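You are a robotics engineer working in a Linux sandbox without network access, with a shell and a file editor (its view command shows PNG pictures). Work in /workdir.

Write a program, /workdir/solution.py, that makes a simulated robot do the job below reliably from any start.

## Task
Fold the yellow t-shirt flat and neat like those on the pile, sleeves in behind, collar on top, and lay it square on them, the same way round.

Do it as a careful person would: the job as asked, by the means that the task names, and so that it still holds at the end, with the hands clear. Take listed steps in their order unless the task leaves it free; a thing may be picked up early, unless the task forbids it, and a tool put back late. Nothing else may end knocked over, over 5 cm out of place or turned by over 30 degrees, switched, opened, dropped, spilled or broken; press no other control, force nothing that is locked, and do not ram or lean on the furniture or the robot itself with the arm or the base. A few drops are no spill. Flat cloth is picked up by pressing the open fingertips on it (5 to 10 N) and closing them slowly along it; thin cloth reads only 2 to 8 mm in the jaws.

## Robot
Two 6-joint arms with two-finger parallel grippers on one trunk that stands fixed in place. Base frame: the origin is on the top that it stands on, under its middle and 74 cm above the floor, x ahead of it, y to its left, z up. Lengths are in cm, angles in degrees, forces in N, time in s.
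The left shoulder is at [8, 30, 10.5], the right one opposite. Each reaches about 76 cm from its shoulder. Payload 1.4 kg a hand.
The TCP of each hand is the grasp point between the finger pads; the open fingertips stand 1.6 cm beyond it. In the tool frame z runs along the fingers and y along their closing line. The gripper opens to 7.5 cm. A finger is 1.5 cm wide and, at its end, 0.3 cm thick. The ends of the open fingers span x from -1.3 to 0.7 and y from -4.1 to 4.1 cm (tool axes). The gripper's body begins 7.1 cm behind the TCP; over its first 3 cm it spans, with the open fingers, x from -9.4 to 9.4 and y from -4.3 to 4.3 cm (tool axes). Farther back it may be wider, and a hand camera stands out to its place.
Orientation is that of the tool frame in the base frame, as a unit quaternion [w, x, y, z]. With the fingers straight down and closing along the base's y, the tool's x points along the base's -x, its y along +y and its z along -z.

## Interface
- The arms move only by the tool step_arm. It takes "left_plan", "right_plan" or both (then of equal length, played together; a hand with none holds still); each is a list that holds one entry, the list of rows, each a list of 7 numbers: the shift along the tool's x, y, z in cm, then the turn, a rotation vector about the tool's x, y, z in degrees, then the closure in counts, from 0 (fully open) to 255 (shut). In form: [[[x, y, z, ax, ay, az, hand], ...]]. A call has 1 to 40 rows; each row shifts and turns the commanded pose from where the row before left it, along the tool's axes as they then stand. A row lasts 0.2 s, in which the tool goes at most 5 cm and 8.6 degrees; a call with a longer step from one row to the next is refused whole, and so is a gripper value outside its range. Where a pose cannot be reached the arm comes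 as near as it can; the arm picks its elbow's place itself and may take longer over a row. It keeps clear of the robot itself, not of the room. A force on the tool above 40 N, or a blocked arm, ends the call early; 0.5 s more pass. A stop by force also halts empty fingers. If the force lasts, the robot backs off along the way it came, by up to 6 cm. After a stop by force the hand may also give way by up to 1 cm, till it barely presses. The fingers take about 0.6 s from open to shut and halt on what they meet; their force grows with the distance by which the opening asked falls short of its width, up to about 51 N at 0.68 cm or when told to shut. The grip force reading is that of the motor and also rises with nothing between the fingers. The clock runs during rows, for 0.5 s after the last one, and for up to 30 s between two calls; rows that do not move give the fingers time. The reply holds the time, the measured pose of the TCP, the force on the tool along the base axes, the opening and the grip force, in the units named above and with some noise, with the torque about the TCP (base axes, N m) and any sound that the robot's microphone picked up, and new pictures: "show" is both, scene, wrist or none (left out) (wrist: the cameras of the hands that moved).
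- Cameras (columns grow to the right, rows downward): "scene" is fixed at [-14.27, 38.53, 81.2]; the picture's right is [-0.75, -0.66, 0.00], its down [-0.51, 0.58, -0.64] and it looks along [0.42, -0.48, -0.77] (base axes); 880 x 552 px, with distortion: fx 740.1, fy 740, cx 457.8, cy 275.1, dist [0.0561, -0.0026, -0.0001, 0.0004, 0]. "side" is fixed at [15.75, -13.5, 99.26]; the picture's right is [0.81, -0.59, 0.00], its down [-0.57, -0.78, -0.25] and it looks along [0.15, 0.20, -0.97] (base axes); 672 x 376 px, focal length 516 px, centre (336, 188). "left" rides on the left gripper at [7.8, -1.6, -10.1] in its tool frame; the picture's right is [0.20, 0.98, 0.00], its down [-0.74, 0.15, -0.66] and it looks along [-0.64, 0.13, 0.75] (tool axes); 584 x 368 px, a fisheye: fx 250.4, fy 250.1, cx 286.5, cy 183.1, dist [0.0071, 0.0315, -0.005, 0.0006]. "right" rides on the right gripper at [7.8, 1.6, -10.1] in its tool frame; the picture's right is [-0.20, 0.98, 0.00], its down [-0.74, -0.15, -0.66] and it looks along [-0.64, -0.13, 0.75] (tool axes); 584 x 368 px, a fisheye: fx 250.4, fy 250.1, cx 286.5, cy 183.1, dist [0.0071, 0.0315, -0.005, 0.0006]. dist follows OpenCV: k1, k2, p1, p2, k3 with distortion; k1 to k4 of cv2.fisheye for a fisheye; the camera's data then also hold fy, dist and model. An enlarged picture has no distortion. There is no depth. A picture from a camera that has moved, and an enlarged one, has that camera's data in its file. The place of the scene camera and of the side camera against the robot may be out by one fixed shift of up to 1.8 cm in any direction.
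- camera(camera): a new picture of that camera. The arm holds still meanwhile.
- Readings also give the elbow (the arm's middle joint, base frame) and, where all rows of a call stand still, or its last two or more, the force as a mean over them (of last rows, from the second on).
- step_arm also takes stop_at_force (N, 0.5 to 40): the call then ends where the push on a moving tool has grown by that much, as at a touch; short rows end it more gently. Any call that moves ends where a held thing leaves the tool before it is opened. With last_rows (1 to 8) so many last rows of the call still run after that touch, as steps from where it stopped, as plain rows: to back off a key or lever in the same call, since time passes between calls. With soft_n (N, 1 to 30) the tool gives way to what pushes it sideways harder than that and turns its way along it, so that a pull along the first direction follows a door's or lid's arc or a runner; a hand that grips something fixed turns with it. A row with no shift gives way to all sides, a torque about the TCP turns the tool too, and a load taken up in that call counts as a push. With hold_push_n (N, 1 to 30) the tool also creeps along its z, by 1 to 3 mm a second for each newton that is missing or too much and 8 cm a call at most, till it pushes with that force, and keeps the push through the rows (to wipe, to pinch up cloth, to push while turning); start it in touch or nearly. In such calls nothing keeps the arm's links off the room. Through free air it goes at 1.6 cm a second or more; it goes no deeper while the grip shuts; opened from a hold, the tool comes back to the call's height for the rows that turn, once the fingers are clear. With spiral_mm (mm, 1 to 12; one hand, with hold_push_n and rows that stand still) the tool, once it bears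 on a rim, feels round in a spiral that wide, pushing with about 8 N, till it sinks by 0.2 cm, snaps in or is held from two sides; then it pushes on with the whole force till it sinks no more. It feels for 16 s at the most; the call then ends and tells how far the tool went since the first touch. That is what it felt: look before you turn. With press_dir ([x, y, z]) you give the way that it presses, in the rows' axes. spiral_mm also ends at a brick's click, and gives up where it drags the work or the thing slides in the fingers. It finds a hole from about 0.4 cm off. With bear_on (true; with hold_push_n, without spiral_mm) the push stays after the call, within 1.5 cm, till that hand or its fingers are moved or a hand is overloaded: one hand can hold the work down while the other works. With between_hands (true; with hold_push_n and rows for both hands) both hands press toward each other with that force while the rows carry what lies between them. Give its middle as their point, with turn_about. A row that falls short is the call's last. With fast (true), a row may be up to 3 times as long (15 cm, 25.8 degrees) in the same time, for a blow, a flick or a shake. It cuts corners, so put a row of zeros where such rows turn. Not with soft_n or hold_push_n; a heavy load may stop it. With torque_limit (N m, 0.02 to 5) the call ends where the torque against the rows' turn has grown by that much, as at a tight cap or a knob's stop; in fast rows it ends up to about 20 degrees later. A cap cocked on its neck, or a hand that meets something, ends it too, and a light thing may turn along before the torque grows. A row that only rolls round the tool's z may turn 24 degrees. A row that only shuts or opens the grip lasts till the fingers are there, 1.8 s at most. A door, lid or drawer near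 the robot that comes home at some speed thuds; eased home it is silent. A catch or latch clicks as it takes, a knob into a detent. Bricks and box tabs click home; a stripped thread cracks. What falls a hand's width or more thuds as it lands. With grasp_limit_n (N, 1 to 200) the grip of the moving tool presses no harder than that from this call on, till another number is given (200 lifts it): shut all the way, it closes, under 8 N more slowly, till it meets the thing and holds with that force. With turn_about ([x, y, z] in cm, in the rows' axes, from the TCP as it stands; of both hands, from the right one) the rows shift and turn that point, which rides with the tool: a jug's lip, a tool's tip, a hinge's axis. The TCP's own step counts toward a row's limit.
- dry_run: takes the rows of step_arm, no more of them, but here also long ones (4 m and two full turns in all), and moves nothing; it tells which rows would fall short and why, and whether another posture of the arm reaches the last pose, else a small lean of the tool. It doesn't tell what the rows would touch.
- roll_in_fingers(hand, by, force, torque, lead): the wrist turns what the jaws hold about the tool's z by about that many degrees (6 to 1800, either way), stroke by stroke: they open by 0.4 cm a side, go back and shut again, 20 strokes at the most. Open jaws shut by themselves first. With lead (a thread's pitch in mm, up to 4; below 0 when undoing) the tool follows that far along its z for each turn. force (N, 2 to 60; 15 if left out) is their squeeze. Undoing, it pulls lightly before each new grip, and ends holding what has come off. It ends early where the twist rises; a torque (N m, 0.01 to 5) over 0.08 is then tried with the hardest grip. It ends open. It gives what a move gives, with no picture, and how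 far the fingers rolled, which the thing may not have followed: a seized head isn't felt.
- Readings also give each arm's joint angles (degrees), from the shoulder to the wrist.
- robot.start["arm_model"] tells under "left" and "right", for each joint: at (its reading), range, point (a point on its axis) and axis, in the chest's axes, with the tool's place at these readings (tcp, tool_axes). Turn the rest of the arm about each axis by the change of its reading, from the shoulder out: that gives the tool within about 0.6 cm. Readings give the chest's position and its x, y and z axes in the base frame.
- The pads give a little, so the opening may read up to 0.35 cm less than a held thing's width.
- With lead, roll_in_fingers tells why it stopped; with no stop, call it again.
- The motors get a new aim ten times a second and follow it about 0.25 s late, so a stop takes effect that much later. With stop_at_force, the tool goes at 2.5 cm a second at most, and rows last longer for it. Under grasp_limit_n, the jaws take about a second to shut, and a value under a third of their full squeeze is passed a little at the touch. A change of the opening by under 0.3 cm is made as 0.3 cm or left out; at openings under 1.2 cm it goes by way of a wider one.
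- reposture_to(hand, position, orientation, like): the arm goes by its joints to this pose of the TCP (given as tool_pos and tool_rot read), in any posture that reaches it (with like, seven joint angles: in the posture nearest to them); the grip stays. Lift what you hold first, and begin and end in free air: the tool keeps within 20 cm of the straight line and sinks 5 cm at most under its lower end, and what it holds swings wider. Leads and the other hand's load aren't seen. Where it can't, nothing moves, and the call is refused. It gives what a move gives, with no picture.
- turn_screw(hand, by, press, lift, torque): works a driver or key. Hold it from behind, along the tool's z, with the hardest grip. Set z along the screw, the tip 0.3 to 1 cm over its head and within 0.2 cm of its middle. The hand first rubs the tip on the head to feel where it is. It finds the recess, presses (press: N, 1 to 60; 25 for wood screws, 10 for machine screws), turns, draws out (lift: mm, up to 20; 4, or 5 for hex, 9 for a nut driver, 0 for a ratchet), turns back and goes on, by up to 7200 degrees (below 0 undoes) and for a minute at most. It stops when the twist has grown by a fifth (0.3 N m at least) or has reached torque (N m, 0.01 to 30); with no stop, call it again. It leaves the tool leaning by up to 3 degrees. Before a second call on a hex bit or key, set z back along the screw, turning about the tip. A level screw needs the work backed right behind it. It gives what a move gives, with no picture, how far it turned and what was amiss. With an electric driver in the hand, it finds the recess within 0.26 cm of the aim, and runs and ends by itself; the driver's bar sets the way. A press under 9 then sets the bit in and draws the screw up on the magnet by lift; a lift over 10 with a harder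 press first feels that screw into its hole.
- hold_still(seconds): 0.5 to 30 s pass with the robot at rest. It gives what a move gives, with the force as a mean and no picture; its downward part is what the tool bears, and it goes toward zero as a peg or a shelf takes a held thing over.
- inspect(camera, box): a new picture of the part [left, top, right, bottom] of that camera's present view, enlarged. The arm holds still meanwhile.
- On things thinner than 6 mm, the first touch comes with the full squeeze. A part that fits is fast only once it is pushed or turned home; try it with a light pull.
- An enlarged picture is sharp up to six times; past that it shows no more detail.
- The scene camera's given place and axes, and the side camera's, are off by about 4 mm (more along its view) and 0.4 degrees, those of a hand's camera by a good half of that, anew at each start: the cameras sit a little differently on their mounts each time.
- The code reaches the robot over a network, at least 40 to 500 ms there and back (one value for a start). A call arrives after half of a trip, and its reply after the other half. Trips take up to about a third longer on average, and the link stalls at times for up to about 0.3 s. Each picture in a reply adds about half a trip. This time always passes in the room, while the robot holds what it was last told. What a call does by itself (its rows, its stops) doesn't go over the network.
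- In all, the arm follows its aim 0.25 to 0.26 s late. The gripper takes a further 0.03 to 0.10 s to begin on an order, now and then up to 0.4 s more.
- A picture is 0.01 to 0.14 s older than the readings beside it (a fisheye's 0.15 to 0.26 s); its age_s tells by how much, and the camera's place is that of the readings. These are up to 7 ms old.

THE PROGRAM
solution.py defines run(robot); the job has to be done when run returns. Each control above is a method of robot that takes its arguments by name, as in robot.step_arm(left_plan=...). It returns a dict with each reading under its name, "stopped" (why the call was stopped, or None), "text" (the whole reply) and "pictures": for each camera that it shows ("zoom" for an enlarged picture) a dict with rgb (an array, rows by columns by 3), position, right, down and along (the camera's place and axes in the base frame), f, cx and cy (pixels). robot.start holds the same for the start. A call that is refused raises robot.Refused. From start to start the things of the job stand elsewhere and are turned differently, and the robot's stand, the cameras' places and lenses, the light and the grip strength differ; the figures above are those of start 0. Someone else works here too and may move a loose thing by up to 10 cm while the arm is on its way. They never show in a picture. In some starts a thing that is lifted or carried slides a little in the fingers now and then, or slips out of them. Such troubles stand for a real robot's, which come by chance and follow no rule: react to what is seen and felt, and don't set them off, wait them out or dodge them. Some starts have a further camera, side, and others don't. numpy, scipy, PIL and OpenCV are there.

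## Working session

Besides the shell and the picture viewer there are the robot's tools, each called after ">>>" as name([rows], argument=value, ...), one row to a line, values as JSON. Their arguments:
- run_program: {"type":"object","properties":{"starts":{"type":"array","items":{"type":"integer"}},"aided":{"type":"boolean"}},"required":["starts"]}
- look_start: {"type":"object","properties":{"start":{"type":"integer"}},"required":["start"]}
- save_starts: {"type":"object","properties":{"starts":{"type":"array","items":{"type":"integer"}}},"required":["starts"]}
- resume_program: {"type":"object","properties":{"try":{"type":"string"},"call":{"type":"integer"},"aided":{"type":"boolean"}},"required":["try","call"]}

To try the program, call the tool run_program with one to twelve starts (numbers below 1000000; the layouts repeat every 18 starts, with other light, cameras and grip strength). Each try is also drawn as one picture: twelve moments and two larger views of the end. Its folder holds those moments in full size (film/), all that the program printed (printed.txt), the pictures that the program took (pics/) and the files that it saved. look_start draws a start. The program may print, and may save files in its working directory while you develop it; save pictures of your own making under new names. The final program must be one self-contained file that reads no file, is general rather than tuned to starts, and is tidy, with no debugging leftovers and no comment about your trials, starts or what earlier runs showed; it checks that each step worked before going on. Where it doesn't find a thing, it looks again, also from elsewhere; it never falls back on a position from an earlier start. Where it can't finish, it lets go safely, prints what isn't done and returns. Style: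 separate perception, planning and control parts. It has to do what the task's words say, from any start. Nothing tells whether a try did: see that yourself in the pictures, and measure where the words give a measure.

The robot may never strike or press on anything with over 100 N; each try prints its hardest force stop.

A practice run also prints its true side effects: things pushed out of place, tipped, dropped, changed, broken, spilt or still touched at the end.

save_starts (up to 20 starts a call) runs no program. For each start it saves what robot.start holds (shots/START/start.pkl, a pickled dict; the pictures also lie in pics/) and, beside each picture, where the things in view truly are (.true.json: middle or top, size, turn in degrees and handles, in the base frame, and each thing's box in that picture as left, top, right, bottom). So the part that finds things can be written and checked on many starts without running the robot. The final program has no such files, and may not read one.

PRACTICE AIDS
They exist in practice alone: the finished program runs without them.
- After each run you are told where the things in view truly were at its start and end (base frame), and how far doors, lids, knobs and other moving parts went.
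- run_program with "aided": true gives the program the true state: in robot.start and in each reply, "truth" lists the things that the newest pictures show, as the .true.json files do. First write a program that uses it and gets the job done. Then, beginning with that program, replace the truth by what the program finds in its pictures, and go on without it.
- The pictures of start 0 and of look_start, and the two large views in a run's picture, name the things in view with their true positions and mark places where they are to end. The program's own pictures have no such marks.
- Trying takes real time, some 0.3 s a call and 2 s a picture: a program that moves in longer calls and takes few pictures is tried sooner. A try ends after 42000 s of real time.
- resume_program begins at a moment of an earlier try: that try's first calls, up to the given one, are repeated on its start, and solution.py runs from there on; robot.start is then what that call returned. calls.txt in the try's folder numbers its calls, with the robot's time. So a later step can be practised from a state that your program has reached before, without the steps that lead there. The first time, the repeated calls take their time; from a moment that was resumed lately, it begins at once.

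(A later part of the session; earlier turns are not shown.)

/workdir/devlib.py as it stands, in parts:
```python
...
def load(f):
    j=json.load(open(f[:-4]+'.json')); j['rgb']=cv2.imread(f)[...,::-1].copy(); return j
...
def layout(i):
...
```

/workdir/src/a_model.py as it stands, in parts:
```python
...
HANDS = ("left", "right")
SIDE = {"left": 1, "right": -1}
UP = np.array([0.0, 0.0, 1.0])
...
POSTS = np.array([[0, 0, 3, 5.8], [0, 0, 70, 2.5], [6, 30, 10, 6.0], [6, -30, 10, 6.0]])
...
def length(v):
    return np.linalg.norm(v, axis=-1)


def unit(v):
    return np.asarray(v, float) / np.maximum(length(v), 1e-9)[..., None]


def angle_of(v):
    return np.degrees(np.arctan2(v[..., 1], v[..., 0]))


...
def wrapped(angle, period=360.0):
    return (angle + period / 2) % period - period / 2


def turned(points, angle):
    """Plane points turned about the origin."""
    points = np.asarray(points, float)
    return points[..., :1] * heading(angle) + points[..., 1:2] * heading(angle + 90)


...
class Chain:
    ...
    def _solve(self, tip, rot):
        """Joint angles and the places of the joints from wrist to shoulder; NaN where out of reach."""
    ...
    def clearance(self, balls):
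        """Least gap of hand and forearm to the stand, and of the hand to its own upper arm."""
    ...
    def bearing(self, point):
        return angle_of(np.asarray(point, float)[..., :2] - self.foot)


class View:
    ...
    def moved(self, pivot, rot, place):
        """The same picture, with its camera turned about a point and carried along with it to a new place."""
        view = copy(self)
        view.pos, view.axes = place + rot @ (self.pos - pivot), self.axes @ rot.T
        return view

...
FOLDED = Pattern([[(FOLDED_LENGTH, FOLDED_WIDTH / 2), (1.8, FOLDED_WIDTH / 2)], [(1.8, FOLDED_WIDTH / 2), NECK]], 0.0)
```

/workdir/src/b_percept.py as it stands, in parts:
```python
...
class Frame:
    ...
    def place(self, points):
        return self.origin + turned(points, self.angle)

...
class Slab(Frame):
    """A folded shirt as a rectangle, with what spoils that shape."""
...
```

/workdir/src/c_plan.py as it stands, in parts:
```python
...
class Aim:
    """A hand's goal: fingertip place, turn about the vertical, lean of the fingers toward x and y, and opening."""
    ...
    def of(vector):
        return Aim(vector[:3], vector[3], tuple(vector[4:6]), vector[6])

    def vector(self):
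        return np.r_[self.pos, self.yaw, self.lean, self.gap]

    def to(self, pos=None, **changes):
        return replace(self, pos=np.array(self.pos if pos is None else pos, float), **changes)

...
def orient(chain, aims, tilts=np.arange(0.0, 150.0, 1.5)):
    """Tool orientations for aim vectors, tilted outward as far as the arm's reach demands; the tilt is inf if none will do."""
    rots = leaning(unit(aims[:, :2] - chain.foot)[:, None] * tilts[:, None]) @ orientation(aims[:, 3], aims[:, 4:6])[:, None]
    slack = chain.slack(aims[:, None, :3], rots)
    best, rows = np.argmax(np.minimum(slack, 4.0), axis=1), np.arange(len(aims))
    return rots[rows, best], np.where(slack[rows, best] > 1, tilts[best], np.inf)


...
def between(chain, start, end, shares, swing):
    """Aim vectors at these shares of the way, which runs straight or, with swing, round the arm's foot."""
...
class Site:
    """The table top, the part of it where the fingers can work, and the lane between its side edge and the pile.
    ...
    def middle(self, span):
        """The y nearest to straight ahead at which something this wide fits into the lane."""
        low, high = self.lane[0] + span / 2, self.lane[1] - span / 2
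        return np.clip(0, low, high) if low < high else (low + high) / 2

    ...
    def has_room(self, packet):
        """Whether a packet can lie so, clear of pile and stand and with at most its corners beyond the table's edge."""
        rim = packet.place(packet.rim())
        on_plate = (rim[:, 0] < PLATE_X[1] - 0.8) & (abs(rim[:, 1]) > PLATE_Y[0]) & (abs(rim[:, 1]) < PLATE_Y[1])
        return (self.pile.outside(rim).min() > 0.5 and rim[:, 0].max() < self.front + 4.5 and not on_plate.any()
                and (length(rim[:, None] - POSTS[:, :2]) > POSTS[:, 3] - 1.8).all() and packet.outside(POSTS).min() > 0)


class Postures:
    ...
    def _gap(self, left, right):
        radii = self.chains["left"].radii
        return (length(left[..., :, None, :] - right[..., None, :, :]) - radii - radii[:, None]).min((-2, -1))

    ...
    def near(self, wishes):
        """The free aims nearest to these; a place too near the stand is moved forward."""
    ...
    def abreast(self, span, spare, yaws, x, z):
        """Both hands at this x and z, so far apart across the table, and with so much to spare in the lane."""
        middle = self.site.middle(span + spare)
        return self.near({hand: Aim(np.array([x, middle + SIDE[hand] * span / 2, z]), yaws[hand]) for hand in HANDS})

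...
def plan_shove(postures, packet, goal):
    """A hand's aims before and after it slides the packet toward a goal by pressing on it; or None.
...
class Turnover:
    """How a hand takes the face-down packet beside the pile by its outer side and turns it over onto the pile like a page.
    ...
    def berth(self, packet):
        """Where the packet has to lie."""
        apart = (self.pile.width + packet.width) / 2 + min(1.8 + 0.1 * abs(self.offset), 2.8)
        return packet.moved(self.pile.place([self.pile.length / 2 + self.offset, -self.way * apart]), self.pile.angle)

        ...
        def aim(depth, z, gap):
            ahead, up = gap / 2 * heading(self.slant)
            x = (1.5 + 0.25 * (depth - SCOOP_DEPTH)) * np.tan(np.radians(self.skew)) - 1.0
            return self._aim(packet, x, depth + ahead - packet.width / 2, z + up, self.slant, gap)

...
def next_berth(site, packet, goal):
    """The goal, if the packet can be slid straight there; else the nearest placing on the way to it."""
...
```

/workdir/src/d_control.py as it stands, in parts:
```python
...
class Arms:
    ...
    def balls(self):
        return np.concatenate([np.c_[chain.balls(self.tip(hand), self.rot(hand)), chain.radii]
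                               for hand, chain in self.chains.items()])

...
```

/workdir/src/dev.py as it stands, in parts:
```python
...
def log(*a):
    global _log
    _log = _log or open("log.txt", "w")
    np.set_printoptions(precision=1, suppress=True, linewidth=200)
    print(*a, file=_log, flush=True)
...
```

View /workdir/tmp/a.jpg

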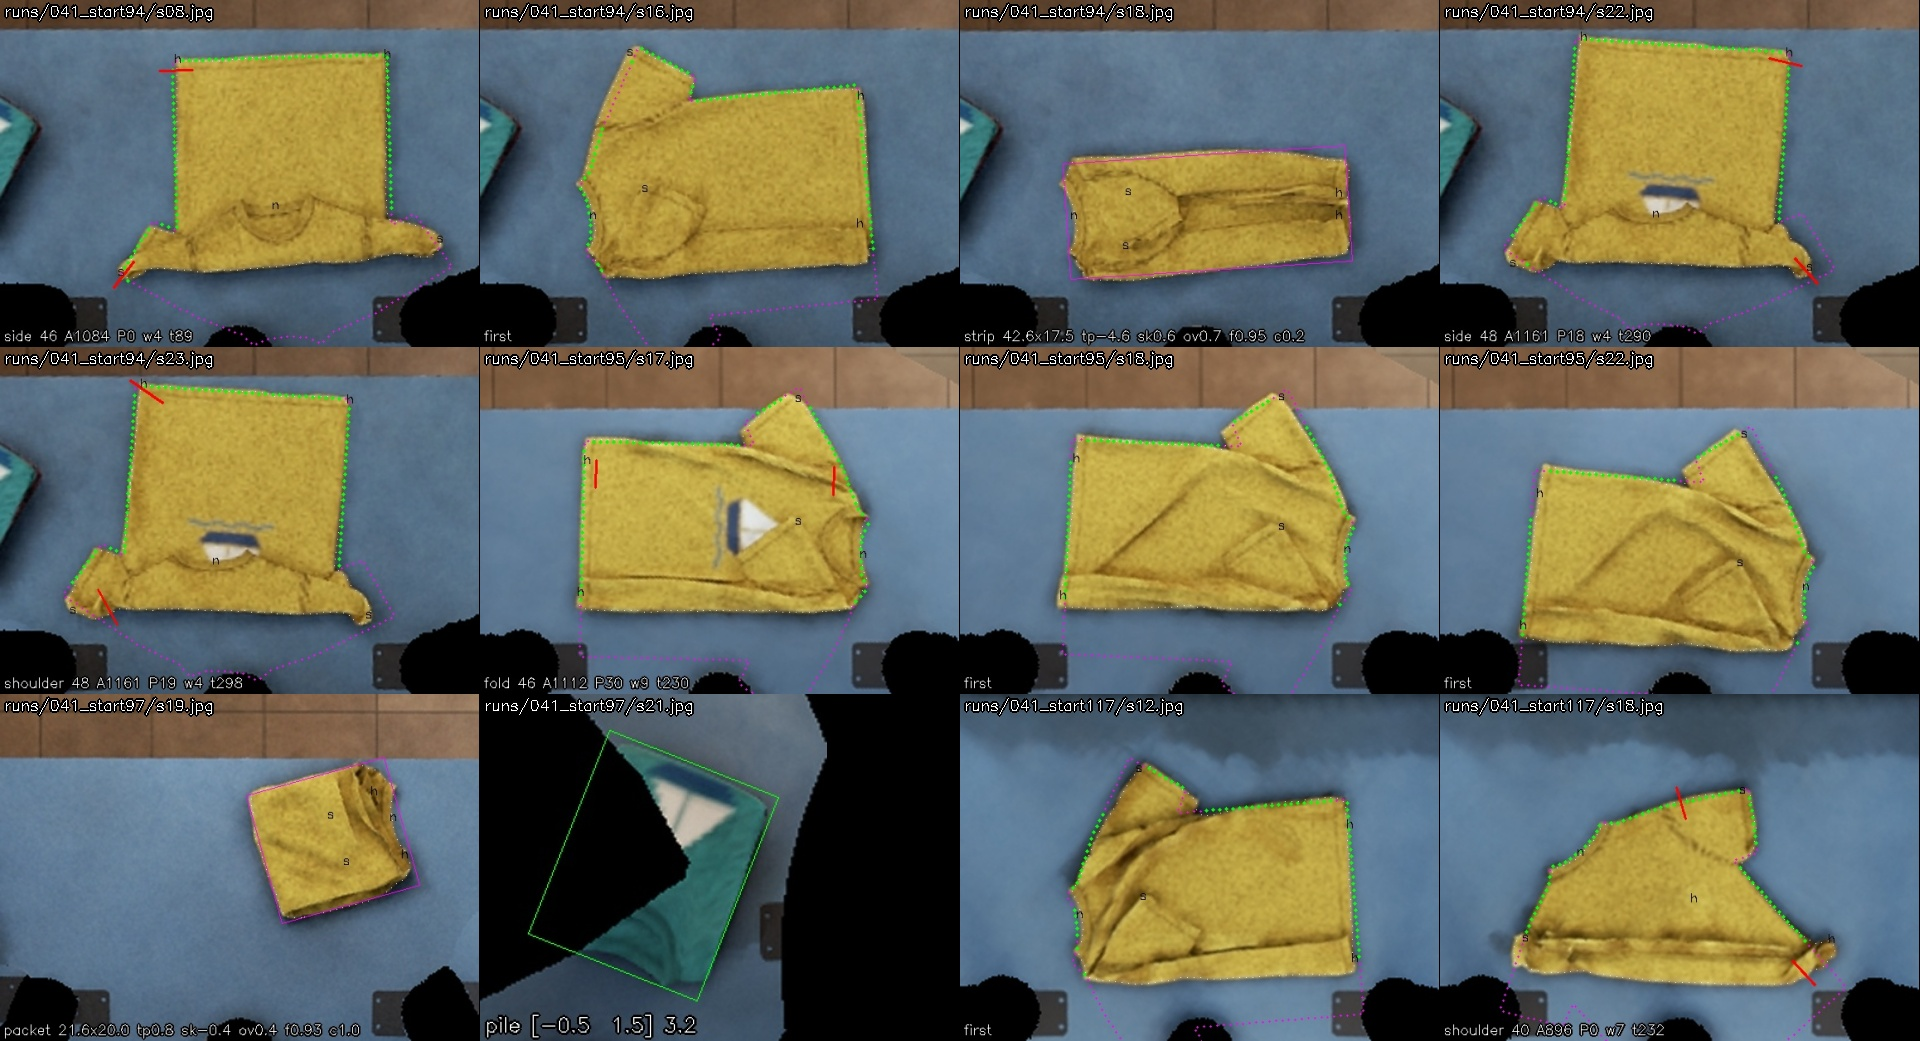

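```bash
cd /workdir && grep -B1 "== s19" runs/041_start97/log.txt; grep "^site" runs/041_start97/log.txt; grep -A22 "== s16" runs/041_start94/log.txt | cut -c1-200; cat > tmp/t7.py <<'E'
exec(open('devlib.py').read())
pile0,site,P=layout(7)
pile=pile0.moved(pile0.place(FOLDED.middle+[-0.5,1.5]),pile0.angle+3.2); P.site=site=Site(json.load(open(f'tmp/edges7.json')),pile)
T=Turnover(P,pile,'left',1,1,45,0,16.5)
import re
l=[l for l in open('runs/041_start97/log.txt') if 'slab' in l and 'packet' in l][0]; v=list(map(float,re.findall(r'-?\d+\.?\d*',l)))
pk=Slab(np.array(v[:2]),v[2],v[3],v[4]); b=T.berth(pk); print(pk.middle(),pk.angle,b.middle(),b.angle,site.has_room(b))
g=next_berth(site,pk,b); print(g.middle(),g.angle, plan_shove(P,pk,g))
E
python tmp/t7.py
```

```text
   slab [ 35.  -24.5] 105.5 packet 21.6x20.0 tp0.8 sk-0.4 ov0.4 f0.93 c1.0
== s19 packet []
site 44.75 (np.float64(-32.0), np.float64(32.0)) Slab(origin=array([ 3.5, 56.3]), angle=np.float64(338.6685692301677), length=22.9, width=18.9, taper=0.0, skew=0.0, overhang=0.0, fill=1.0, collar=0.0)
== s16 first []
NOTE near 9.1 10.7 0.4
NOTE flaw 0.61
NOTE tip [47.1 12.2] 275.5773805016223 None
NOTE flaw 0.88
t=228.4 rows 7 sim 2.7 real 2 
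    left aim [ 45.4  12.2   2.5 -84.4   0.   -0.    4.6] err [-0.6 -0.3  0.7] w 4.51 F [-0.5, 0.0, 0.1]
    right aim [ 40.3 -19.1   2.5  95.6  -0.    0.    5. ] err [-1.1 -0.1 -1.2] w 5.1 F [-0.6, 0.1, 0.7]
t=231.5 rows 9 sim 3.1 real 41 
    left aim [ 45.4  12.2   3.  -84.4   0.   -0.    0. ] err [ 0.3 -0.3 -0.1] w 0.26 F [-2.4, 1.6, -1.3]
    right aim [ 40.3 -19.1   3.   95.6  -0.    0.    0. ] err [-0.3  0.2 -1.9] w 0.27 F [-3.4, -1.2, -0.4]
      truth [[39.9, -20.1, 1.8], [23.0, -21.0, 0.6], [28.3, 11.5, 1.2], [45.6, 13.2, 3.1]] neck [24.3, 19.5, 0.2] open 0.75 top 4.8
      truth [[39.8, -20.1, 1.8], [23.0, -21.0, 0.6], [28.3, 11.5, 1.2], [45.4, 13.3, 3.1]] neck [24.3, 19.5, 0.2] open 0.75 top 4.8
      picture 39 side t=None
      truth [[39.8, -20.1, 1.8], [23.0, -21.0, 0.6], [28.3, 11.5, 1.2], [45.3, 13.4, 3.2]] neck [24.3, 19.5, 0.2] open 0.75 top 4.8
      picture 40 scene t=None
== s17 track [2.2 0.1] 0.1 for [2.  0.2] []
t=235.0 rows 12 sim 3.5 real 46 
    left aim [ 21.6   9.9   1.6 -84.4  24.9   2.4   0. ] err [-0.2  0.4 -0.2] w 0.26 F [0.7, -1.4, 1.4]
    right aim [ 30.9 -20.1   1.6  95.6  24.9   2.4   0. ] err [-0.2  0.1 -1.5] w 0.26 F [0.8, 1.2, 3.4]
      truth [[30.3, -21.3, 1.0], [22.7, -21.1, 0.6], [27.9, 11.0, 1.3], [21.6, 12.1, 1.5]] neck [24.5, 19.4, 0.2] open 0.51 top 2.9
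t=238.3 rows 13 sim 3.3 real 33 
    left aim [ 31.   42.   14.  -10.    0.    0.    4.5] err [-0.1  0.6 -0.1] w 4.53 F [-2.5, -0.8, -1.9]
[ 32.1 -14.1] 105.5 [21.2 25.3] -21.8 True
[21.2 16.3] 15.5 None
```

```bash
cd /workdir && grep -l -E "reposture|dry_run" runs/*/calls.txt | head; grep -h -o -E "the (left|right) [a-z ]+ leant on something, up to [0-9]+ N" runs/03[6-9]*/log.txt runs/04*/log.txt | sort | uniq -c; grep -h -E "blocked|would meet|near the robot" runs/04*/log.txt | cut -c1-260; cat > tmp/t8.py <<'E'
exec(open('devlib.py').read())
import re
res=[]
for d in sorted(glob.glob('runs/04[01]_start*'))+sorted(glob.glob('runs/039_start*')):
    pile,site,P=layout(int(d.split('start')[1])%18)
    L=open(d+'/log.txt').read().split('\n'); tag=''
    for i,l in enumerate(L):
        if l.startswith('== s'): tag=l.split()[1:3]; got=False
        if tag and tag[1] in('corner','side','shoulder','fold') and not got and ' rows 9 ' in l and 'left aim' in L[i+1] and 'right aim' in L[i+2]:
            v={h:np.array(list(map(float,re.findall(r'-?\d+\.?\d*',L[i+1+k].split('err')[0])))) for k,h in enumerate(HANDS)}
            if v['left'][2]!=3: continue
            got=True
            aims={h:Aim.of(v[h]-[0,0,3,0,0,0,0]) for h in HANDS}
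            line = aims["left"].pos - aims["right"].pos
            yaws = {hand: aim.yaw + wrapped(90 - angle_of(line)) for hand, aim in aims.items()}
            lifted = P.near({hand: aim.to(aim.pos + 12 * UP - SIDE[hand] * unit(line), gap=0.0) for hand, aim in aims.items()})
            ab=P.abreast(length(line)-2,3.0,yaws,33,41)
            B={}
            for h in HANDS:
                ch=P.chains[h]; sh=np.linspace(0,1,7)
                w=np.r_[between(ch,aims[h].vector(),lifted[h].vector(),sh,False),between(ch,lifted[h].vector(),ab[h].vector(),sh,False)]
                B[h]=ch.balls(w[:,:3],orient(ch,w)[0])
            g=P._gap(B['left'],B['right']); c=min(P.chains[h].clearance(B[h]).min() for h in HANDS)
            nxt=[x for x in L[i+3:i+8] if x.startswith('t=')]
            res.append((g.min(),c,d,tag,g,nxt[0][20:120] if nxt else ''))
res.sort(key=lambda r:r[0]); print(len(res))
for r in res[:14]: print(round(r[0],1),round(r[1],1),*r[2:])
res.sort(key=lambda r:r[1])
for r in res[:8]: print(round(r[0],1),round(r[1],1),*r[2:4],r[5])
E
time python tmp/t8.py
```

```text
runs/003_start1/calls.txt
runs/007_start0/calls.txt
runs/007_start1/calls.txt
runs/007_start2/calls.txt
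runs/007_start3/calls.txt
runs/007_start4/calls.txt
runs/007_start5/calls.txt
runs/007_start6/calls.txt
runs/007_start7/calls.txt
      1 the left forearm leant on something, up to 11 N
      1 the left forearm leant on something, up to 12 N
      1 the left forearm leant on something, up to 135 N
      2 the left forearm leant on something, up to 16 N
      1 the left forearm leant on something, up to 19 N
      1 the left forearm leant on something, up to 20 N
      1 the left forearm leant on something, up to 59 N
      2 the left forearm leant on something, up to 7 N
t=77.4 rows 8 sim 1.4 real 40  left hand out of reach, approached as far as the arm can: row 3 (row 3: the arm would meet the other arm; short by 4.0 cm and 12.0 degrees) right hand out of reach, approached as far as the arm can: row 3 (row 3: the arm would me
t=183.8 rows 7 sim 1.1 real 3  right hand out of reach, approached as far as the arm can: row 1 (row 1: the arm would meet the robot's body; short by 1.4 cm and 0.0 degrees)
t=191.8 rows 7 sim 1.0 real 7  right hand out of reach, approached as far as the arm can: row 1 (row 1: the arm would meet the robot's body; short by 1.4 cm and 0.0 degrees)
t=199.9 rows 7 sim 1.1 real 3  right hand out of reach, approached as far as the arm can: row 1 (row 1: the arm would meet the robot's body; short by 1.4 cm and 0.0 degrees)
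t=80.8 rows 9 sim 4.5 real 2  right hand out of reach, approached as far as the arm can: row 9 (row 9: the arm would meet the robot's body; short by 1.4 cm and 3.0 degrees)
t=84.2 rows 12 sim 3.4 real 8  right hand out of reach, approached as far as the arm can: row 12 (row 12: the arm would meet the robot's body; short by 1.8 cm and 4.0 degrees)
t=87.8 rows 12 sim 3.6 real 49  right hand out of reach, approached as far as the arm can: row 12 (row 12: the arm would meet the robot's body; short by 1.7 cm and 4.0 degrees)
t=96.2 rows 9 sim 4.5 real 9  right hand out of reach, approached as far as the arm can: row 9 (row 9: the arm would meet the robot's body; short by 1.6 cm and 4.0 degrees)
t=99.3 rows 10 sim 3.1 real 36  right hand out of reach, approached as far as the arm can: row 10 (row 10: the arm would meet the robot's body; short by 1.8 cm and 5.0 degrees)
t=102.4 rows 10 sim 3.1 real 26  right hand out of reach, approached as far as the arm can: row 10 (row 10: the arm would meet the robot's body; short by 1.8 cm and 5.0 degrees)
t=84.0 rows 7 sim 1.1 real 17  left hand out of reach, approached as far as the arm can: row 1 (row 1: the arm would meet the robot's body; short by 0.9 cm and 0.0 degrees)
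t=92.7 rows 7 sim 1.2 real 6  left hand out of reach, approached as far as the arm can: row 1 (row 1: the arm would meet the robot's body; short by 1.4 cm and 0.0 degrees)
t=139.7 rows 10 sim 1.7 real 31  right hand out of reach, approached as far as the arm can: row 3 (row 3: the arm would meet the robot's body; short by 1.8 cm and 0.0 degrees)
t=234.7 rows 10 sim 3.1 real 2  right hand out of reach, approached as far as the arm can: row 10 (row 10: the arm would meet the robot's body; short by 0.6 cm and 0.0 degrees)
t=237.4 rows 10 sim 2.7 real 2  right hand out of reach, approached as far as the arm can: row 10 (row 10: the arm would meet the robot's body; short by 1.6 cm and 1.0 degrees)
t=240.3 rows 11 sim 2.9 real 2  right hand out of reach, approached as far as the arm can: row 11 (row 11: the arm would meet the robot's body; short by 2.0 cm and 1.0 degrees)
t=93.7 rows 9 sim 1.6 real 21  left hand out of reach, approached as far as the arm can: row 4 (row 4: the arm would meet the robot's body; short by 0.7 cm and 0.0 degrees)
t=294.7 rows 9 sim 0.9 real 5  right hand out of reach, approached as far as the arm can: row 1 (row 1: the arm would meet the robot's body; short by 0.5 cm and 0.0 degrees)
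t=310.1 rows 10 sim 1.5 real 13 stopped in row 5 (right hand): the arm was blocked; the commanded pose is now the measured one the left forearm leant on something, up to 11 N stops so far: 1 stopped in row 5 (right hand): the arm was blocked; the commanded pos
TROUBLE stopped in row 5 (right hand): the arm was blocked; the commanded pose is now the measured one
93
2.0 3.1 runs/041_start93 ['s10', 'side'] [ 6.   5.6  5.2  4.8  4.4  4.2  4.   4.   2.   4.5  8.  11.3 14.8 18.7] .6 real 44 
2.1 2.6 runs/041_start107 ['s07', 'side'] [ 5.3  4.7  4.4  3.9  3.4  2.9  2.6  2.6  2.1  2.1  3.8  7.4 12.2 17.7] 8 real 52 
2.5 6.9 runs/041_start94 ['s23', 'shoulder'] [ 6.3  6.1  5.6  4.9  4.   3.1  2.5  2.5  4.4  3.8  7.  11.9 16.3 20.6] 1.5 real 13 stopped in row 5 (right hand): the arm was blocked; the commanded pose is now the measur
2.5 4.6 runs/041_start94 ['s09', 'shoulder'] [ 5.2  4.9  4.5  4.4  4.1  3.2  2.5  2.5  5.1  4.8  7.  10.5 14.  17.7] 2.7 real 62 
3.9 3.0 runs/041_start97 ['s08', 'side'] [ 5.6  5.4  5.1  4.9  4.7  4.6  4.2  4.2  3.9  4.7  6.5  9.7 13.7 18.2] 5 real 46 
3.9 3.1 runs/041_start117 ['s19', 'side'] [ 5.5  5.1  4.8  4.5  4.2  3.9  6.2  6.2 11.1 14.4 16.1 17.6 19.2 20.9] .1 real 39 
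4.2 2.0 runs/041_start94 ['s11', 'side'] [ 5.2  4.9  4.5  4.2  5.3  8.1 10.8 10.8 14.9 17.5 19.3 20.7 22.5 24.6] .1 real 50 
4.2 2.3 runs/041_start92 ['s06', 'corner'] [ 5.6  5.2  4.9  4.6  4.2  5.   7.4  7.4 11.8 15.  16.8 18.2 19.4 20.9] 3 real 26 
5.1 1.6 runs/041_start117 ['s06', 'side'] [ 6.1  5.8  5.5  5.2  5.1  7.2  9.1  9.1 12.8 15.9 17.5 19.1 20.7 22.6] 4 real 34 
5.5 4.2 runs/041_start97 ['s07', 'corner'] [ 7.2  6.9  6.5  6.2  5.8  5.5  6.   6.   9.6 13.  16.1 17.5 19.  20.4] 1 real 25 
5.9 2.4 runs/041_start94 ['s22', 'side'] [10.8 10.4 10.   9.6  9.2  8.8  8.4  8.4  6.4  5.9  7.5 10.3 14.6 19.6] 3.5 real 13 
6.2 10.7 runs/041_start107 ['s14', 'corner'] [ 7.4  7.1  6.7  6.3  6.2  6.2  6.4  6.4  8.3 11.  12.9 14.7 16.5 18.3] .3 real 38 
6.6 3.5 runs/041_start95 ['s09', 'corner'] [ 8.5  8.1  7.8  7.4  7.   6.7  6.6  6.6 10.5 13.7 16.8 18.5 19.9 21.2] 1 real 38 
6.9 2.1 runs/041_start104 ['s07', 'corner'] [ 8.3  7.9  7.6  7.2  6.9  7.7  9.2  9.2 13.1 16.3 18.3 19.9 21.3 22.9] 5 real 29 
16.3 1.6 runs/041_start106 ['s07', 'side'] 4 real 27 
5.1 1.6 runs/041_start117 ['s06', 'side'] 4 real 34 
10.7 1.7 runs/041_start115 ['s09', 'side'] 1 real 33 
7.0 1.8 runs/041_start115 ['s07', 'corner'] 2 real 23 
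13.2 1.9 runs/041_start93 ['s09', 'corner'] .4 real 47 
23.4 1.9 runs/041_start94 ['s21', 'corner'] .7 real 18 
4.2 2.0 runs/041_start94 ['s11', 'side'] .1 real 50 
7.4 2.1 runs/041_start97 ['s25', 'side'] .2 real 16 
real	0m5.506s
user	0m5.480s
sys	0m0.216s
```

```bash
cd /workdir && grep -h -E "reposture|dry_run" runs/003_start1/calls.txt runs/007_start0/calls.txt | head -5 | cut -c1-400; cat > tmp/t9.py <<'E'
exec(open('devlib.py').read())
import re
res=[]
P=layout(0)[2]
for d in sorted(glob.glob('runs/04[01]_start*'))+sorted(glob.glob('runs/03[0-9]_start*')):
    if not os.path.exists(d+'/log.txt'): continue
    L=open(d+'/log.txt').read().split('\n')
    for i,l in enumerate(L):
        if l.startswith('t='):
            for x in L[i+1:i+3]:
                m=re.match(r'\s+(left|right) aim \[(.*?)\] err \[(.*?)\] w (\S+)',x)
                if not m: break
                h=m[1]; v=np.array(list(map(float,m[2].split()))); e=np.array(list(map(float,m[3].split())))
                if len(v)!=7 or length(e)>3.5 or v[2]>4: continue
                ch=P.chains[h]; p=v[:3]+e; r=length(p[:2]-ch.foot)
                if r>17: continue
                bad=bool(re.search(h+r" hand out of reach[^)]*robot's body",l))
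                R=orient(ch,v[None])[0][0]; B=ch.balls(p,R); ang=ch._solve(p,R)[0]+ch.zero
                off=B[:,None]-POSTS[2:,:3]; off[...,2]=np.maximum(off[...,2],0); st=(length(off)-POSTS[2:,3]-ch.radii[:,None]).min(1)
                own=(length(B[:9,None]-B[None,-4:])-ch.radii[:9,None]-ch.radii[-4:])
                res.append((bad,round(r,1),round(p[2],1),round(SIDE[h]*wrapped(v[3]-ch.bearing(p))),round(SIDE[h]*ch.bearing(p)),'lean',turned(v[4:6],-ch.bearing(p)).round(),'w',m[4],'cl',round(float(ch.clearance(B)),1),'stand',st[[0,1,2,3,4,5,8]],'own',own.min(1)[[4,5,6,8]],d[5:]))
res.sort(key=lambda r:r[12][-1])
for r in res[:70]: print(*r)
E
python tmp/t9.py
```

```text
9 12.1 s dry_run
2 1.2 s dry_run
3 1.6 s dry_run
4 1.9 s dry_run
5 2.2 s dry_run
False 13.3 2.5 -18 -22 lean [-8. 19.] w 0.27 cl 0.4 stand [ 6.8  5.2  8.9  6.8 10.4  8.5  1.8] own [10.2  8.3 10.9  1.4] 031_start42
False 13.8 1.4 -17 -16 lean [-10.  19.] w 0.22 cl 0.5 stand [ 7.3  5.8  9.6  7.6 11.1  9.2  1.9] own [10.9  9.1 11.4  1.6] 031_start49
False 13.7 1.5 -17 -14 lean [-11. -18.] w 0.28 cl 0.5 stand [ 7.2  5.8  9.5  7.5 11.1  9.2  1.9] own [10.9  9.  11.5  1.6] 031_start46
False 11.7 1.6 -33 -16 lean [-10.  19.] w 0.26 cl 0.7 stand [5.8 3.  7.8 4.4 9.  6.  2.1] own [8.8 5.8 8.9 2.4] 040_start76
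False 11.2 1.3 -13 -34 lean [-16.  29.] w 0.34 cl 0.7 stand [4.7 3.7 7.6 6.  9.6 7.9 2.1] own [ 9.7  7.8 10.5  1.6] 040_start99
False 15.5 1.8 22 -52 lean [0. 0.] w 0.23 cl 0.7 stand [ 7.   8.8  8.1 10.   9.3 10.9  2.1] own [ 9.1 10.7 10.8  2.4] 031_start51
False 15.4 1.6 23 -51 lean [0. 0.] w 0.3 cl 0.8 stand [ 6.8  8.8  7.9  9.9  9.  10.8  2.2] own [ 8.8 10.6 10.6  2.4] 031_start50
False 15.5 1.8 22 -52 lean [0. 0.] w 0.21 cl 0.8 stand [ 7.   8.8  8.  10.   9.2 10.9  2.2] own [ 9.  10.7 10.8  2.4] 031_start50
False 11.2 1.6 -40 -4 lean [-15.   1.] w 0.26 cl 0.8 stand [5.7 2.6 7.7 4.4 9.  6.2 2.2] own [8.8 6.  9.2 1.6] 040_start76
False 14.1 1.7 -52 -49 lean [0. 0.] w 0.28 cl 0.9 stand [8.4 4.4 9.  4.8 9.4 5.8 2.3] own [9.1 5.5 8.4 2.9] 040_start84
False 11.4 1.0 44 -26 lean [0. 0.] w 0.22 cl 0.9 stand [2.1 5.5 2.7 6.3 3.8 6.8 2.3] own [3.6 6.6 6.1 3.2] 040_start84
False 11.9 1.7 -34 -17 lean [-10.  19.] w 0.24 cl 1.0 stand [6.1 3.2 8.  4.6 9.2 6.1 2.4] own [9.  6.  9.1 2.7] 039_start61
False 13.2 1.5 12 -46 lean [-11. -10.] w 0.26 cl 1.0 stand [ 5.4  6.5  7.3  8.7  9.  10.2  2.4] own [ 8.8 10.  10.9  2.5] 039_start56
False 13.0 1.5 -33 -38 lean [-12.   9.] w 0.28 cl 1.0 stand [ 7.2  4.5  9.2  6.1 10.4  7.8  2.4] own [10.2  7.6 10.5  2.5] 039_start67
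False 13.9 1.8 32 -14 lean [0. 0.] w 0.2 cl 1.0 stand [4.9 7.6 5.8 8.6 7.  9.3 2.4] own [6.8 9.1 9.  3. ] 031_start53
False 14.8 1.8 28 -50 lean [0. 0.] w 0.29 cl 1.1 stand [ 6.1  8.4  7.   9.5  8.2 10.3  2.5] own [ 8.  10.  10.   2.8] 031_start45
False 11.5 1.9 43 -38 lean [0. 0.] w 0.31 cl 1.1 stand [2.2 5.5 2.9 6.3 4.  6.9 2.5] own [3.8 6.7 6.5 3.4] 040_start79
False 11.6 1.9 42 -32 lean [0. 0.] w 0.4 cl 1.1 stand [2.3 5.6 3.  6.5 4.2 7.1 2.5] own [4.  6.9 6.7 3.4] 039_start56
False 16.0 1.3 23 -54 lean [0. 0.] w 0.22 cl 1.1 stand [ 7.4  9.4  8.5 10.5  9.6 11.4  2.5] own [ 9.4 11.2 11.1  2.7] 041_start94
False 11.5 1.9 43 -36 lean [0. 0.] w 0.24 cl 1.1 stand [2.2 5.5 2.9 6.4 4.1 7.  2.5] own [3.8 6.7 6.5 3.4] 040_start84
False 13.7 1.5 -25 -25 lean [-14.   6.] w 0.27 cl 1.1 stand [ 7.6  5.6  9.9  7.5 11.3  9.3  2.5] own [11.1  9.1 11.7  1.5] 031_start51
False 16.0 1.7 22 -55 lean [0. 0.] w 0.23 cl 1.1 stand [ 7.5  9.3  8.5 10.5  9.7 11.4  2.5] own [ 9.5 11.2 11.2  2.8] 040_start99
False 11.2 1.6 45 -33 lean [0. 0.] w 0.26 cl 1.2 stand [1.9 5.3 2.5 6.1 3.6 6.6 2.6] own [3.4 6.4 6.1 3.5] 040_start77
False 11.4 1.8 44 -24 lean [0. 0.] w 0.22 cl 1.2 stand [2.  5.5 2.7 6.3 3.9 6.8 2.6] own [3.7 6.6 6.4 3.5] 040_start75
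False 13.8 1.7 8 -49 lean [-11. -10.] w 0.24 cl 1.2 stand [ 6.3  7.   8.3  9.2  9.9 10.8  2.6] own [ 9.8 10.7 11.7  2.1] 040_start72
False 10.9 1.1 3 -39 lean [-19. -23.] w 0.31 cl 1.2 stand [4.  4.2 6.5 7.2 8.5 9.3 2.6] own [ 8.4  9.4 10.7  2.3] 040_start79
False 15.7 1.7 25 -51 lean [0. 0.] w 0.25 cl 1.2 stand [ 7.1  9.1  8.1 10.3  9.3 11.1  2.6] own [ 9.  10.9 10.9  2.9] 031_start45
False 14.8 1.8 -50 -40 lean [0. 0.] w 0.39 cl 1.2 stand [ 9.   5.1  9.7  5.5 10.1  6.5  2.6] own [9.9 6.3 9.2 3.1] 031_start52
False 16.1 1.6 23 -54 lean [0. 0.] w 0.22 cl 1.2 stand [ 7.5  9.4  8.6 10.6  9.7 11.5  2.6] own [ 9.5 11.2 11.2  2.8] 040_start77
False 14.9 1.8 -50 -40 lean [0. 0.] w 0.3 cl 1.2 stand [ 9.1  5.3  9.8  5.7 10.2  6.7  2.6] own [10.   6.5  9.3  3.1] 031_start52
False 11.8 1.6 -41 -18 lean [-14.   5.] w 0.19 cl 1.2 stand [6.2 3.1 8.2 4.8 9.4 6.5 2.6] own [9.2 6.3 9.5 2.5] 040_start76
False 13.4 2.2 35 -45 lean [0. 0.] w 0.4 cl 1.3 stand [4.3 7.1 5.2 8.1 6.4 8.9 2.7] own [6.2 8.6 8.6 3.3] 040_start84
False 11.5 1.8 44 -33 lean [0. 0.] w 0.26 cl 1.3 stand [2.1 5.5 2.8 6.4 3.9 6.9 2.7] own [3.7 6.7 6.4 3.6] 040_start81
False 14.4 1.7 7 -41 lean [-10. -11.] w 0.2 cl 1.3 stand [ 6.8  7.5  8.7  9.6 10.3 11.2  2.7] own [10.1 11.  12.   2.3] 031_start51
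False 11.3 1.6 -37 -7 lean [-13.  17.] w 0.28 cl 1.3 stand [5.6 2.6 7.7 4.2 8.9 5.8 2.7] own [8.7 5.6 9.  3.1] 039_start55
False 14.6 1.3 8 -39 lean [ -9. -12.] w 0.2 cl 1.3 stand [ 6.9  7.7  8.8  9.8 10.3 11.4  2.7] own [10.2 11.2 12.   2.7] 031_start53
False 10.9 1.2 6 -33 lean [-17. -25.] w 0.27 cl 1.3 stand [3.6 4.2 6.  7.1 7.9 9.1 2.7] own [ 7.8  9.1 10.2  2.9] 040_start85
False 14.6 1.7 31 -51 lean [0. 0.] w 0.23 cl 1.3 stand [ 5.7  8.3  6.6  9.3  7.8 10.1  2.7] own [7.6 9.9 9.7 3.1] 040_start88
False 14.9 1.6 -51 -39 lean [0. 0.] w 0.28 cl 1.3 stand [ 9.1  5.2  9.8  5.6 10.1  6.5  2.7] own [9.9 6.3 9.1 3.2] 031_start52
False 16.5 1.6 21 -56 lean [0. 0.] w 0.24 cl 1.4 stand [ 8.   9.8  9.  10.9 10.2 11.8  2.8] own [10.  11.6 11.6  2.9] 040_start72
False 14.4 1.7 -53 -37 lean [0. 0.] w 0.41 cl 1.4 stand [8.7 4.7 9.4 5.  9.7 5.9 2.8] own [9.5 5.7 8.7 3.3] 031_start47
False 14.5 1.6 9 -38 lean [ -9. -12.] w 0.15 cl 1.4 stand [ 6.9  7.7  8.7  9.8 10.3 11.3  2.8] own [10.1 11.1 12.   2.7] 031_start47
False 13.7 1.7 11 -49 lean [-11.  10.] w 0.22 cl 1.4 stand [ 6.   7.   8.   9.2  9.6 10.8  2.8] own [ 9.4 10.6 11.5  2.5] 040_start76
False 11.3 1.5 5 -32 lean [-16. -25.] w 0.34 cl 1.4 stand [4.1 4.5 6.4 7.4 8.3 9.4 2.8] own [ 8.2  9.4 10.6  2.9] 040_start75
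False 14.1 1.8 34 -41 lean [0. 0.] w 0.27 cl 1.4 stand [5.1 7.8 5.9 8.9 7.1 9.6 2.8] own [6.9 9.3 9.1 3.3] 031_start50
False 15.7 1.7 26 -51 lean [0. 0.] w 0.28 cl 1.4 stand [ 7.   9.2  8.  10.3  9.1 11.1  2.8] own [ 8.9 10.9 10.8  3.1] 039_start54
False 10.8 1.0 -40 5 lean [-16.  14.] w 0.23 cl 1.4 stand [5.3 2.2 7.5 4.  8.9 5.7 2.8] own [8.7 5.5 8.9 3.2] 039_start67
False 16.1 1.6 25 -52 lean [0. 0.] w 0.24 cl 1.4 stand [ 7.4  9.5  8.5 10.6  9.6 11.5  2.8] own [ 9.4 11.3 11.2  3.1] 031_start46
False 15.0 1.5 31 -51 lean [0. 0.] w 0.23 cl 1.5 stand [ 6.1  8.6  7.   9.7  8.1 10.4  2.9] own [ 7.9 10.2 10.   3.3] 040_start88
False 14.7 1.6 3 -52 lean [-12.  -9.] w 0.3 cl 1.5 stand [ 7.4  7.6  9.4  9.9 11.1 11.6  2.9] own [10.9 11.4 12.7  1.9] 031_start50
False 14.2 1.6 14 -33 lean [ -8. -13.] w 0.25 cl 1.5 stand [ 6.2  7.5  7.9  9.5  9.4 10.9  2.9] own [ 9.3 10.7 11.3  3.1] 031_start53
False 13.0 3.0 -57 -61 lean [ 0. -0.] w 5.1 cl 1.5 stand [7.3 3.2 7.9 3.4 8.3 4.5 2.9] own [8.1 4.3 7.8 3.7] 040_start99
False 14.8 1.6 8 -40 lean [-10. -11.] w 0.29 cl 1.5 stand [ 7.2  7.9  9.  10.  10.6 11.6  2.9] own [10.4 11.4 12.3  2.7] 031_start47
False 14.3 1.8 -55 -35 lean [0. 0.] w 0.42 cl 1.5 stand [8.6 4.6 9.3 4.8 9.6 5.8 2.9] own [9.3 5.6 8.6 3.5] 031_start47
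False 14.3 1.8 -55 -35 lean [0. 0.] w 0.35 cl 1.5 stand [8.6 4.6 9.3 4.8 9.6 5.8 2.9] own [9.3 5.6 8.6 3.5] 031_start47
False 13.4 1.6 15 -49 lean [-11. -10.] w 0.28 cl 1.6 stand [ 5.6  6.9  7.5  9.1  9.1 10.6  3. ] own [ 9.  10.4 11.2  3. ] 040_start83
True 12.9 2.6 -56 -52 lean [-4. -6.] w 6.08 cl 1.6 stand [7.4 3.3 8.3 4.  8.9 5.4 3. ] own [8.7 5.1 8.5 2.9] 040_start84
False 14.7 1.6 8 -42 lean [-10.  11.] w 0.25 cl 1.6 stand [ 7.1  7.8  9.  10.  10.6 11.6  3. ] own [10.5 11.4 12.3  2.6] 031_start53
False 11.3 1.0 9 -30 lean [-15.  26.] w 0.23 cl 1.6 stand [3.8 4.7 6.  7.4 7.9 9.4 3. ] own [ 7.7  9.4 10.2  3.2] 040_start74
False 14.4 1.7 8 -47 lean [-11. -10.] w 0.33 cl 1.6 stand [ 6.9  7.6  8.8  9.8 10.5 11.4  3. ] own [10.3 11.2 12.3  2.5] 031_start48
False 12.9 1.9 41 -44 lean [0. 0.] w 0.2 cl 1.6 stand [3.6 6.8 4.3 7.7 5.5 8.3 3. ] own [5.3 8.1 7.8 3.7] 040_start75
False 14.4 1.9 8 -47 lean [-11. -10.] w 0.26 cl 1.6 stand [ 6.8  7.5  8.8  9.7 10.5 11.3  3. ] own [10.3 11.1 12.2  2.4] 031_start48
False 14.6 1.6 -55 -35 lean [0. 0.] w 0.27 cl 1.6 stand [8.9 4.8 9.5 5.  9.8 5.9 3. ] own [9.5 5.7 8.7 3.6] 031_start47
False 11.5 1.1 -13 -23 lean [-22.  25.] w 0.23 cl 1.5 stand [ 5.1  4.2  8.2  6.8 10.4  8.9  3. ] own [10.5  8.8 11.5  1.5] 040_start81
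False 14.4 1.4 10 -47 lean [-11. -10.] w 0.2 cl 1.6 stand [ 6.7  7.6  8.6  9.8 10.3 11.4  3. ] own [10.1 11.2 12.1  2.8] 031_start51
True 13.3 2.7 -57 -50 lean [0. 0.] w 6.96 cl 1.6 stand [7.6 3.5 8.2 3.6 8.6 4.7 3. ] own [8.3 4.5 7.9 3.8] 040_start84
False 14.2 1.6 13 -38 lean [-9. 12.] w 0.23 cl 1.6 stand [ 6.4  7.6  8.1  9.7  9.7 11.1  3. ] own [ 9.5 10.9 11.6  3.1] 031_start53
False 14.0 1.3 -30 -19 lean [-14.  -5.] w 0.16 cl 1.6 stand [ 8.1  5.7 10.3  7.7 11.7  9.4  3. ] own [11.5  9.2 12.   2.2] 031_start50
False 13.1 2.9 -57 -50 lean [0. 0.] w 6.96 cl 1.6 stand [7.5 3.3 8.1 3.5 8.4 4.6 3. ] own [8.2 4.4 7.8 3.8] 040_start84
False 14.8 1.7 13 -28 lean [-7. 13.] w 0.27 cl 1.7 stand [ 6.8  8.   8.4 10.   9.9 11.3  3.1] own [ 9.7 11.1 11.7  3.2] 031_start51
```

```bash
cd /workdir && sed -i 's/^res.sort.*$/res=[r for r in res if r[0] or (r[3]<-35 and float(r[8])>2.5)]; res.sort(key=lambda r:r[1])/' tmp/t9.py && python tmp/t9.py | cut -c1-170 | head -50; grep -m3 -A3 -i "dry" runs/007_start0/printed.txt runs/003_start1/printed.txt | cut -c1-600 | head -20
```

```text
False 11.9 3.4 -58 -50 lean [ -8. -13.] w 4.88 cl 2.2 stand [6.5 2.4 7.8 3.6 8.7 5.3 3.6] own [8.5 5.1 8.8 2.2] 040_start84
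True 12.5 2.7 -56 -52 lean [ -8. -12.] w 4.88 cl 2.0 stand [7.1 3.  8.4 4.3 9.3 5.9 3.4] own [9.1 5.7 9.2 2.3] 040_start84
True 12.7 3.2 -73 -61 lean [0. 0.] w 4.91 cl 1.9 stand [7.3 2.5 7.5 2.1 7.6 3.  5.1] own [7.3 2.8 6.9 5.9] 041_start117
False 12.9 2.8 -57 -51 lean [-4. -6.] w 6.08 cl 1.8 stand [7.3 3.2 8.3 4.  8.9 5.3 3.2] own [8.7 5.1 8.6 3. ] 040_start84
True 12.9 2.6 -56 -52 lean [-4. -6.] w 6.08 cl 1.6 stand [7.4 3.3 8.3 4.  8.9 5.4 3. ] own [8.7 5.1 8.5 2.9] 040_start84
True 12.9 4.5 -73 -61 lean [0. 0.] w 4.91 cl 2.2 stand [7.5 2.8 7.7 2.4 8.1 3.6 5.9] own [7.8 3.4 7.7 6.5] 041_start117
False 13.0 3.0 -57 -61 lean [ 0. -0.] w 5.1 cl 1.5 stand [7.3 3.2 7.9 3.4 8.3 4.5 2.9] own [8.1 4.3 7.8 3.7] 040_start99
False 13.0 2.8 -75 -41 lean [ 0. -0.] w 4.84 cl 2.1 stand [7.7 2.8 7.8 2.3 7.7 3.  5.4] own [7.5 2.8 6.8 6.2] 031_start51
False 13.1 2.9 -57 -50 lean [0. 0.] w 6.96 cl 1.6 stand [7.5 3.3 8.1 3.5 8.4 4.6 3. ] own [8.2 4.4 7.8 3.8] 040_start84
False 13.1 1.8 -73 -58 lean [0. 0.] w 5.12 cl 2.5 stand [7.7 2.9 7.9 2.5 7.8 3.1 4.9] own [7.5 2.8 6.5 5.6] 041_start94
False 13.1 3.0 -84 -40 lean [0. 0.] w 4.95 cl 1.7 stand [7.8 2.9 7.6 1.9 7.4 2.4 6.8] own [7.2 2.1 6.5 7.5] 031_start44
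False 13.1 2.8 -58 -56 lean [ 0. -0.] w 4.97 cl 1.7 stand [7.5 3.3 8.  3.4 8.4 4.5 3.1] own [8.1 4.3 7.7 3.9] 039_start54
False 13.2 2.8 -59 -60 lean [ 0. -0.] w 4.86 cl 1.8 stand [7.6 3.4 8.1 3.5 8.5 4.6 3.2] own [8.2 4.3 7.8 4. ] 041_start106
True 13.2 3.9 -72 -62 lean [0. 0.] w 4.91 cl 2.4 stand [7.7 3.  7.9 2.6 8.2 3.7 5.6] own [7.9 3.5 7.6 6.3] 041_start117
True 13.3 2.7 -57 -50 lean [0. 0.] w 6.96 cl 1.6 stand [7.6 3.5 8.2 3.6 8.6 4.7 3. ] own [8.3 4.5 7.9 3.8] 040_start84
True 13.3 1.5 -74 -58 lean [0. 0.] w 5.12 cl 2.6 stand [7.9 3.1 8.  2.6 7.9 3.1 4.9] own [7.6 2.9 6.5 5.6] 041_start94
False 13.4 2.8 -60 -55 lean [ 0. -0.] w 4.85 cl 2.1 stand [7.8 3.5 8.3 3.5 8.6 4.6 3.5] own [8.3 4.3 7.8 4.3] 031_start45
False 13.6 3.0 -66 -62 lean [ 0. -0.] w 5.06 cl 3.2 stand [8.2 3.6 8.5 3.4 8.7 4.3 4.7] own [8.4 4.1 7.9 5.4] 041_start94
True 14.0 2.3 -56 -62 lean [ 0. -0.] w 5.1 cl 1.7 stand [8.3 4.2 8.9 4.4 9.3 5.4 3.1] own [9.  5.2 8.4 3.7] 040_start99
False 14.1 2.4 -58 -60 lean [ 0. -0.] w 6.11 cl 2.1 stand [8.4 4.2 9.  4.4 9.3 5.3 3.5] own [9.  5.1 8.4 4.1] 040_start99
True 14.2 2.3 -58 -61 lean [ 0. -0.] w 6.11 cl 2.1 stand [8.6 4.4 9.2 4.5 9.4 5.5 3.5] own [9.2 5.3 8.5 4.1] 040_start99
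True 14.3 0.9 -66 -62 lean [ 0. -0.] w 5.06 cl 2.8 stand [8.8 4.2 9.1 4.  9.1 4.7 4.2] own [8.9 4.5 7.6 4.9] 041_start94
False 14.4 2.8 -83 -52 lean [ 0. -0.] w 4.84 cl 3.1 stand [9.1 4.2 9.  3.2 8.8 3.7 7.5] own [8.5 3.4 7.6 8.1] 031_start44
False 14.7 3.0 -58 -53 lean [0. 0.] w 6.95 cl 2.8 stand [ 9.1  4.9  9.6  5.  10.   6.1  4.2] own [9.8 5.8 9.2 4.7] 031_start45
False 15.9 3.2 -50 -64 lean [ 0. -0.] w 4.84 cl 2.6 stand [10.1  6.3 10.8  6.6 11.3  7.8  4. ] own [11.1  7.6 10.7  4.4] 040_start79
False 16.1 3.1 -57 -71 lean [ 0. -0.] w 5.12 cl 3.7 stand [10.4  6.3 11.   6.4 11.4  7.4  5.1] own [11.1  7.2 10.5  5.5] 039_start67
False 16.4 0.7 -77 -26 lean [0. 0.] w 7.5 cl 5.5 stand [11.1  6.2 11.1  5.5 10.8  5.7  7.5] own [10.5  5.5  8.9  7.9] 041_start115
False 16.6 0.6 -59 -26 lean [0. 0.] w 7.49 cl 3.5 stand [11.   6.7 11.5  6.7 11.6  7.4  4.9] own [11.4  7.2 10.   5.2] 040_start79
```

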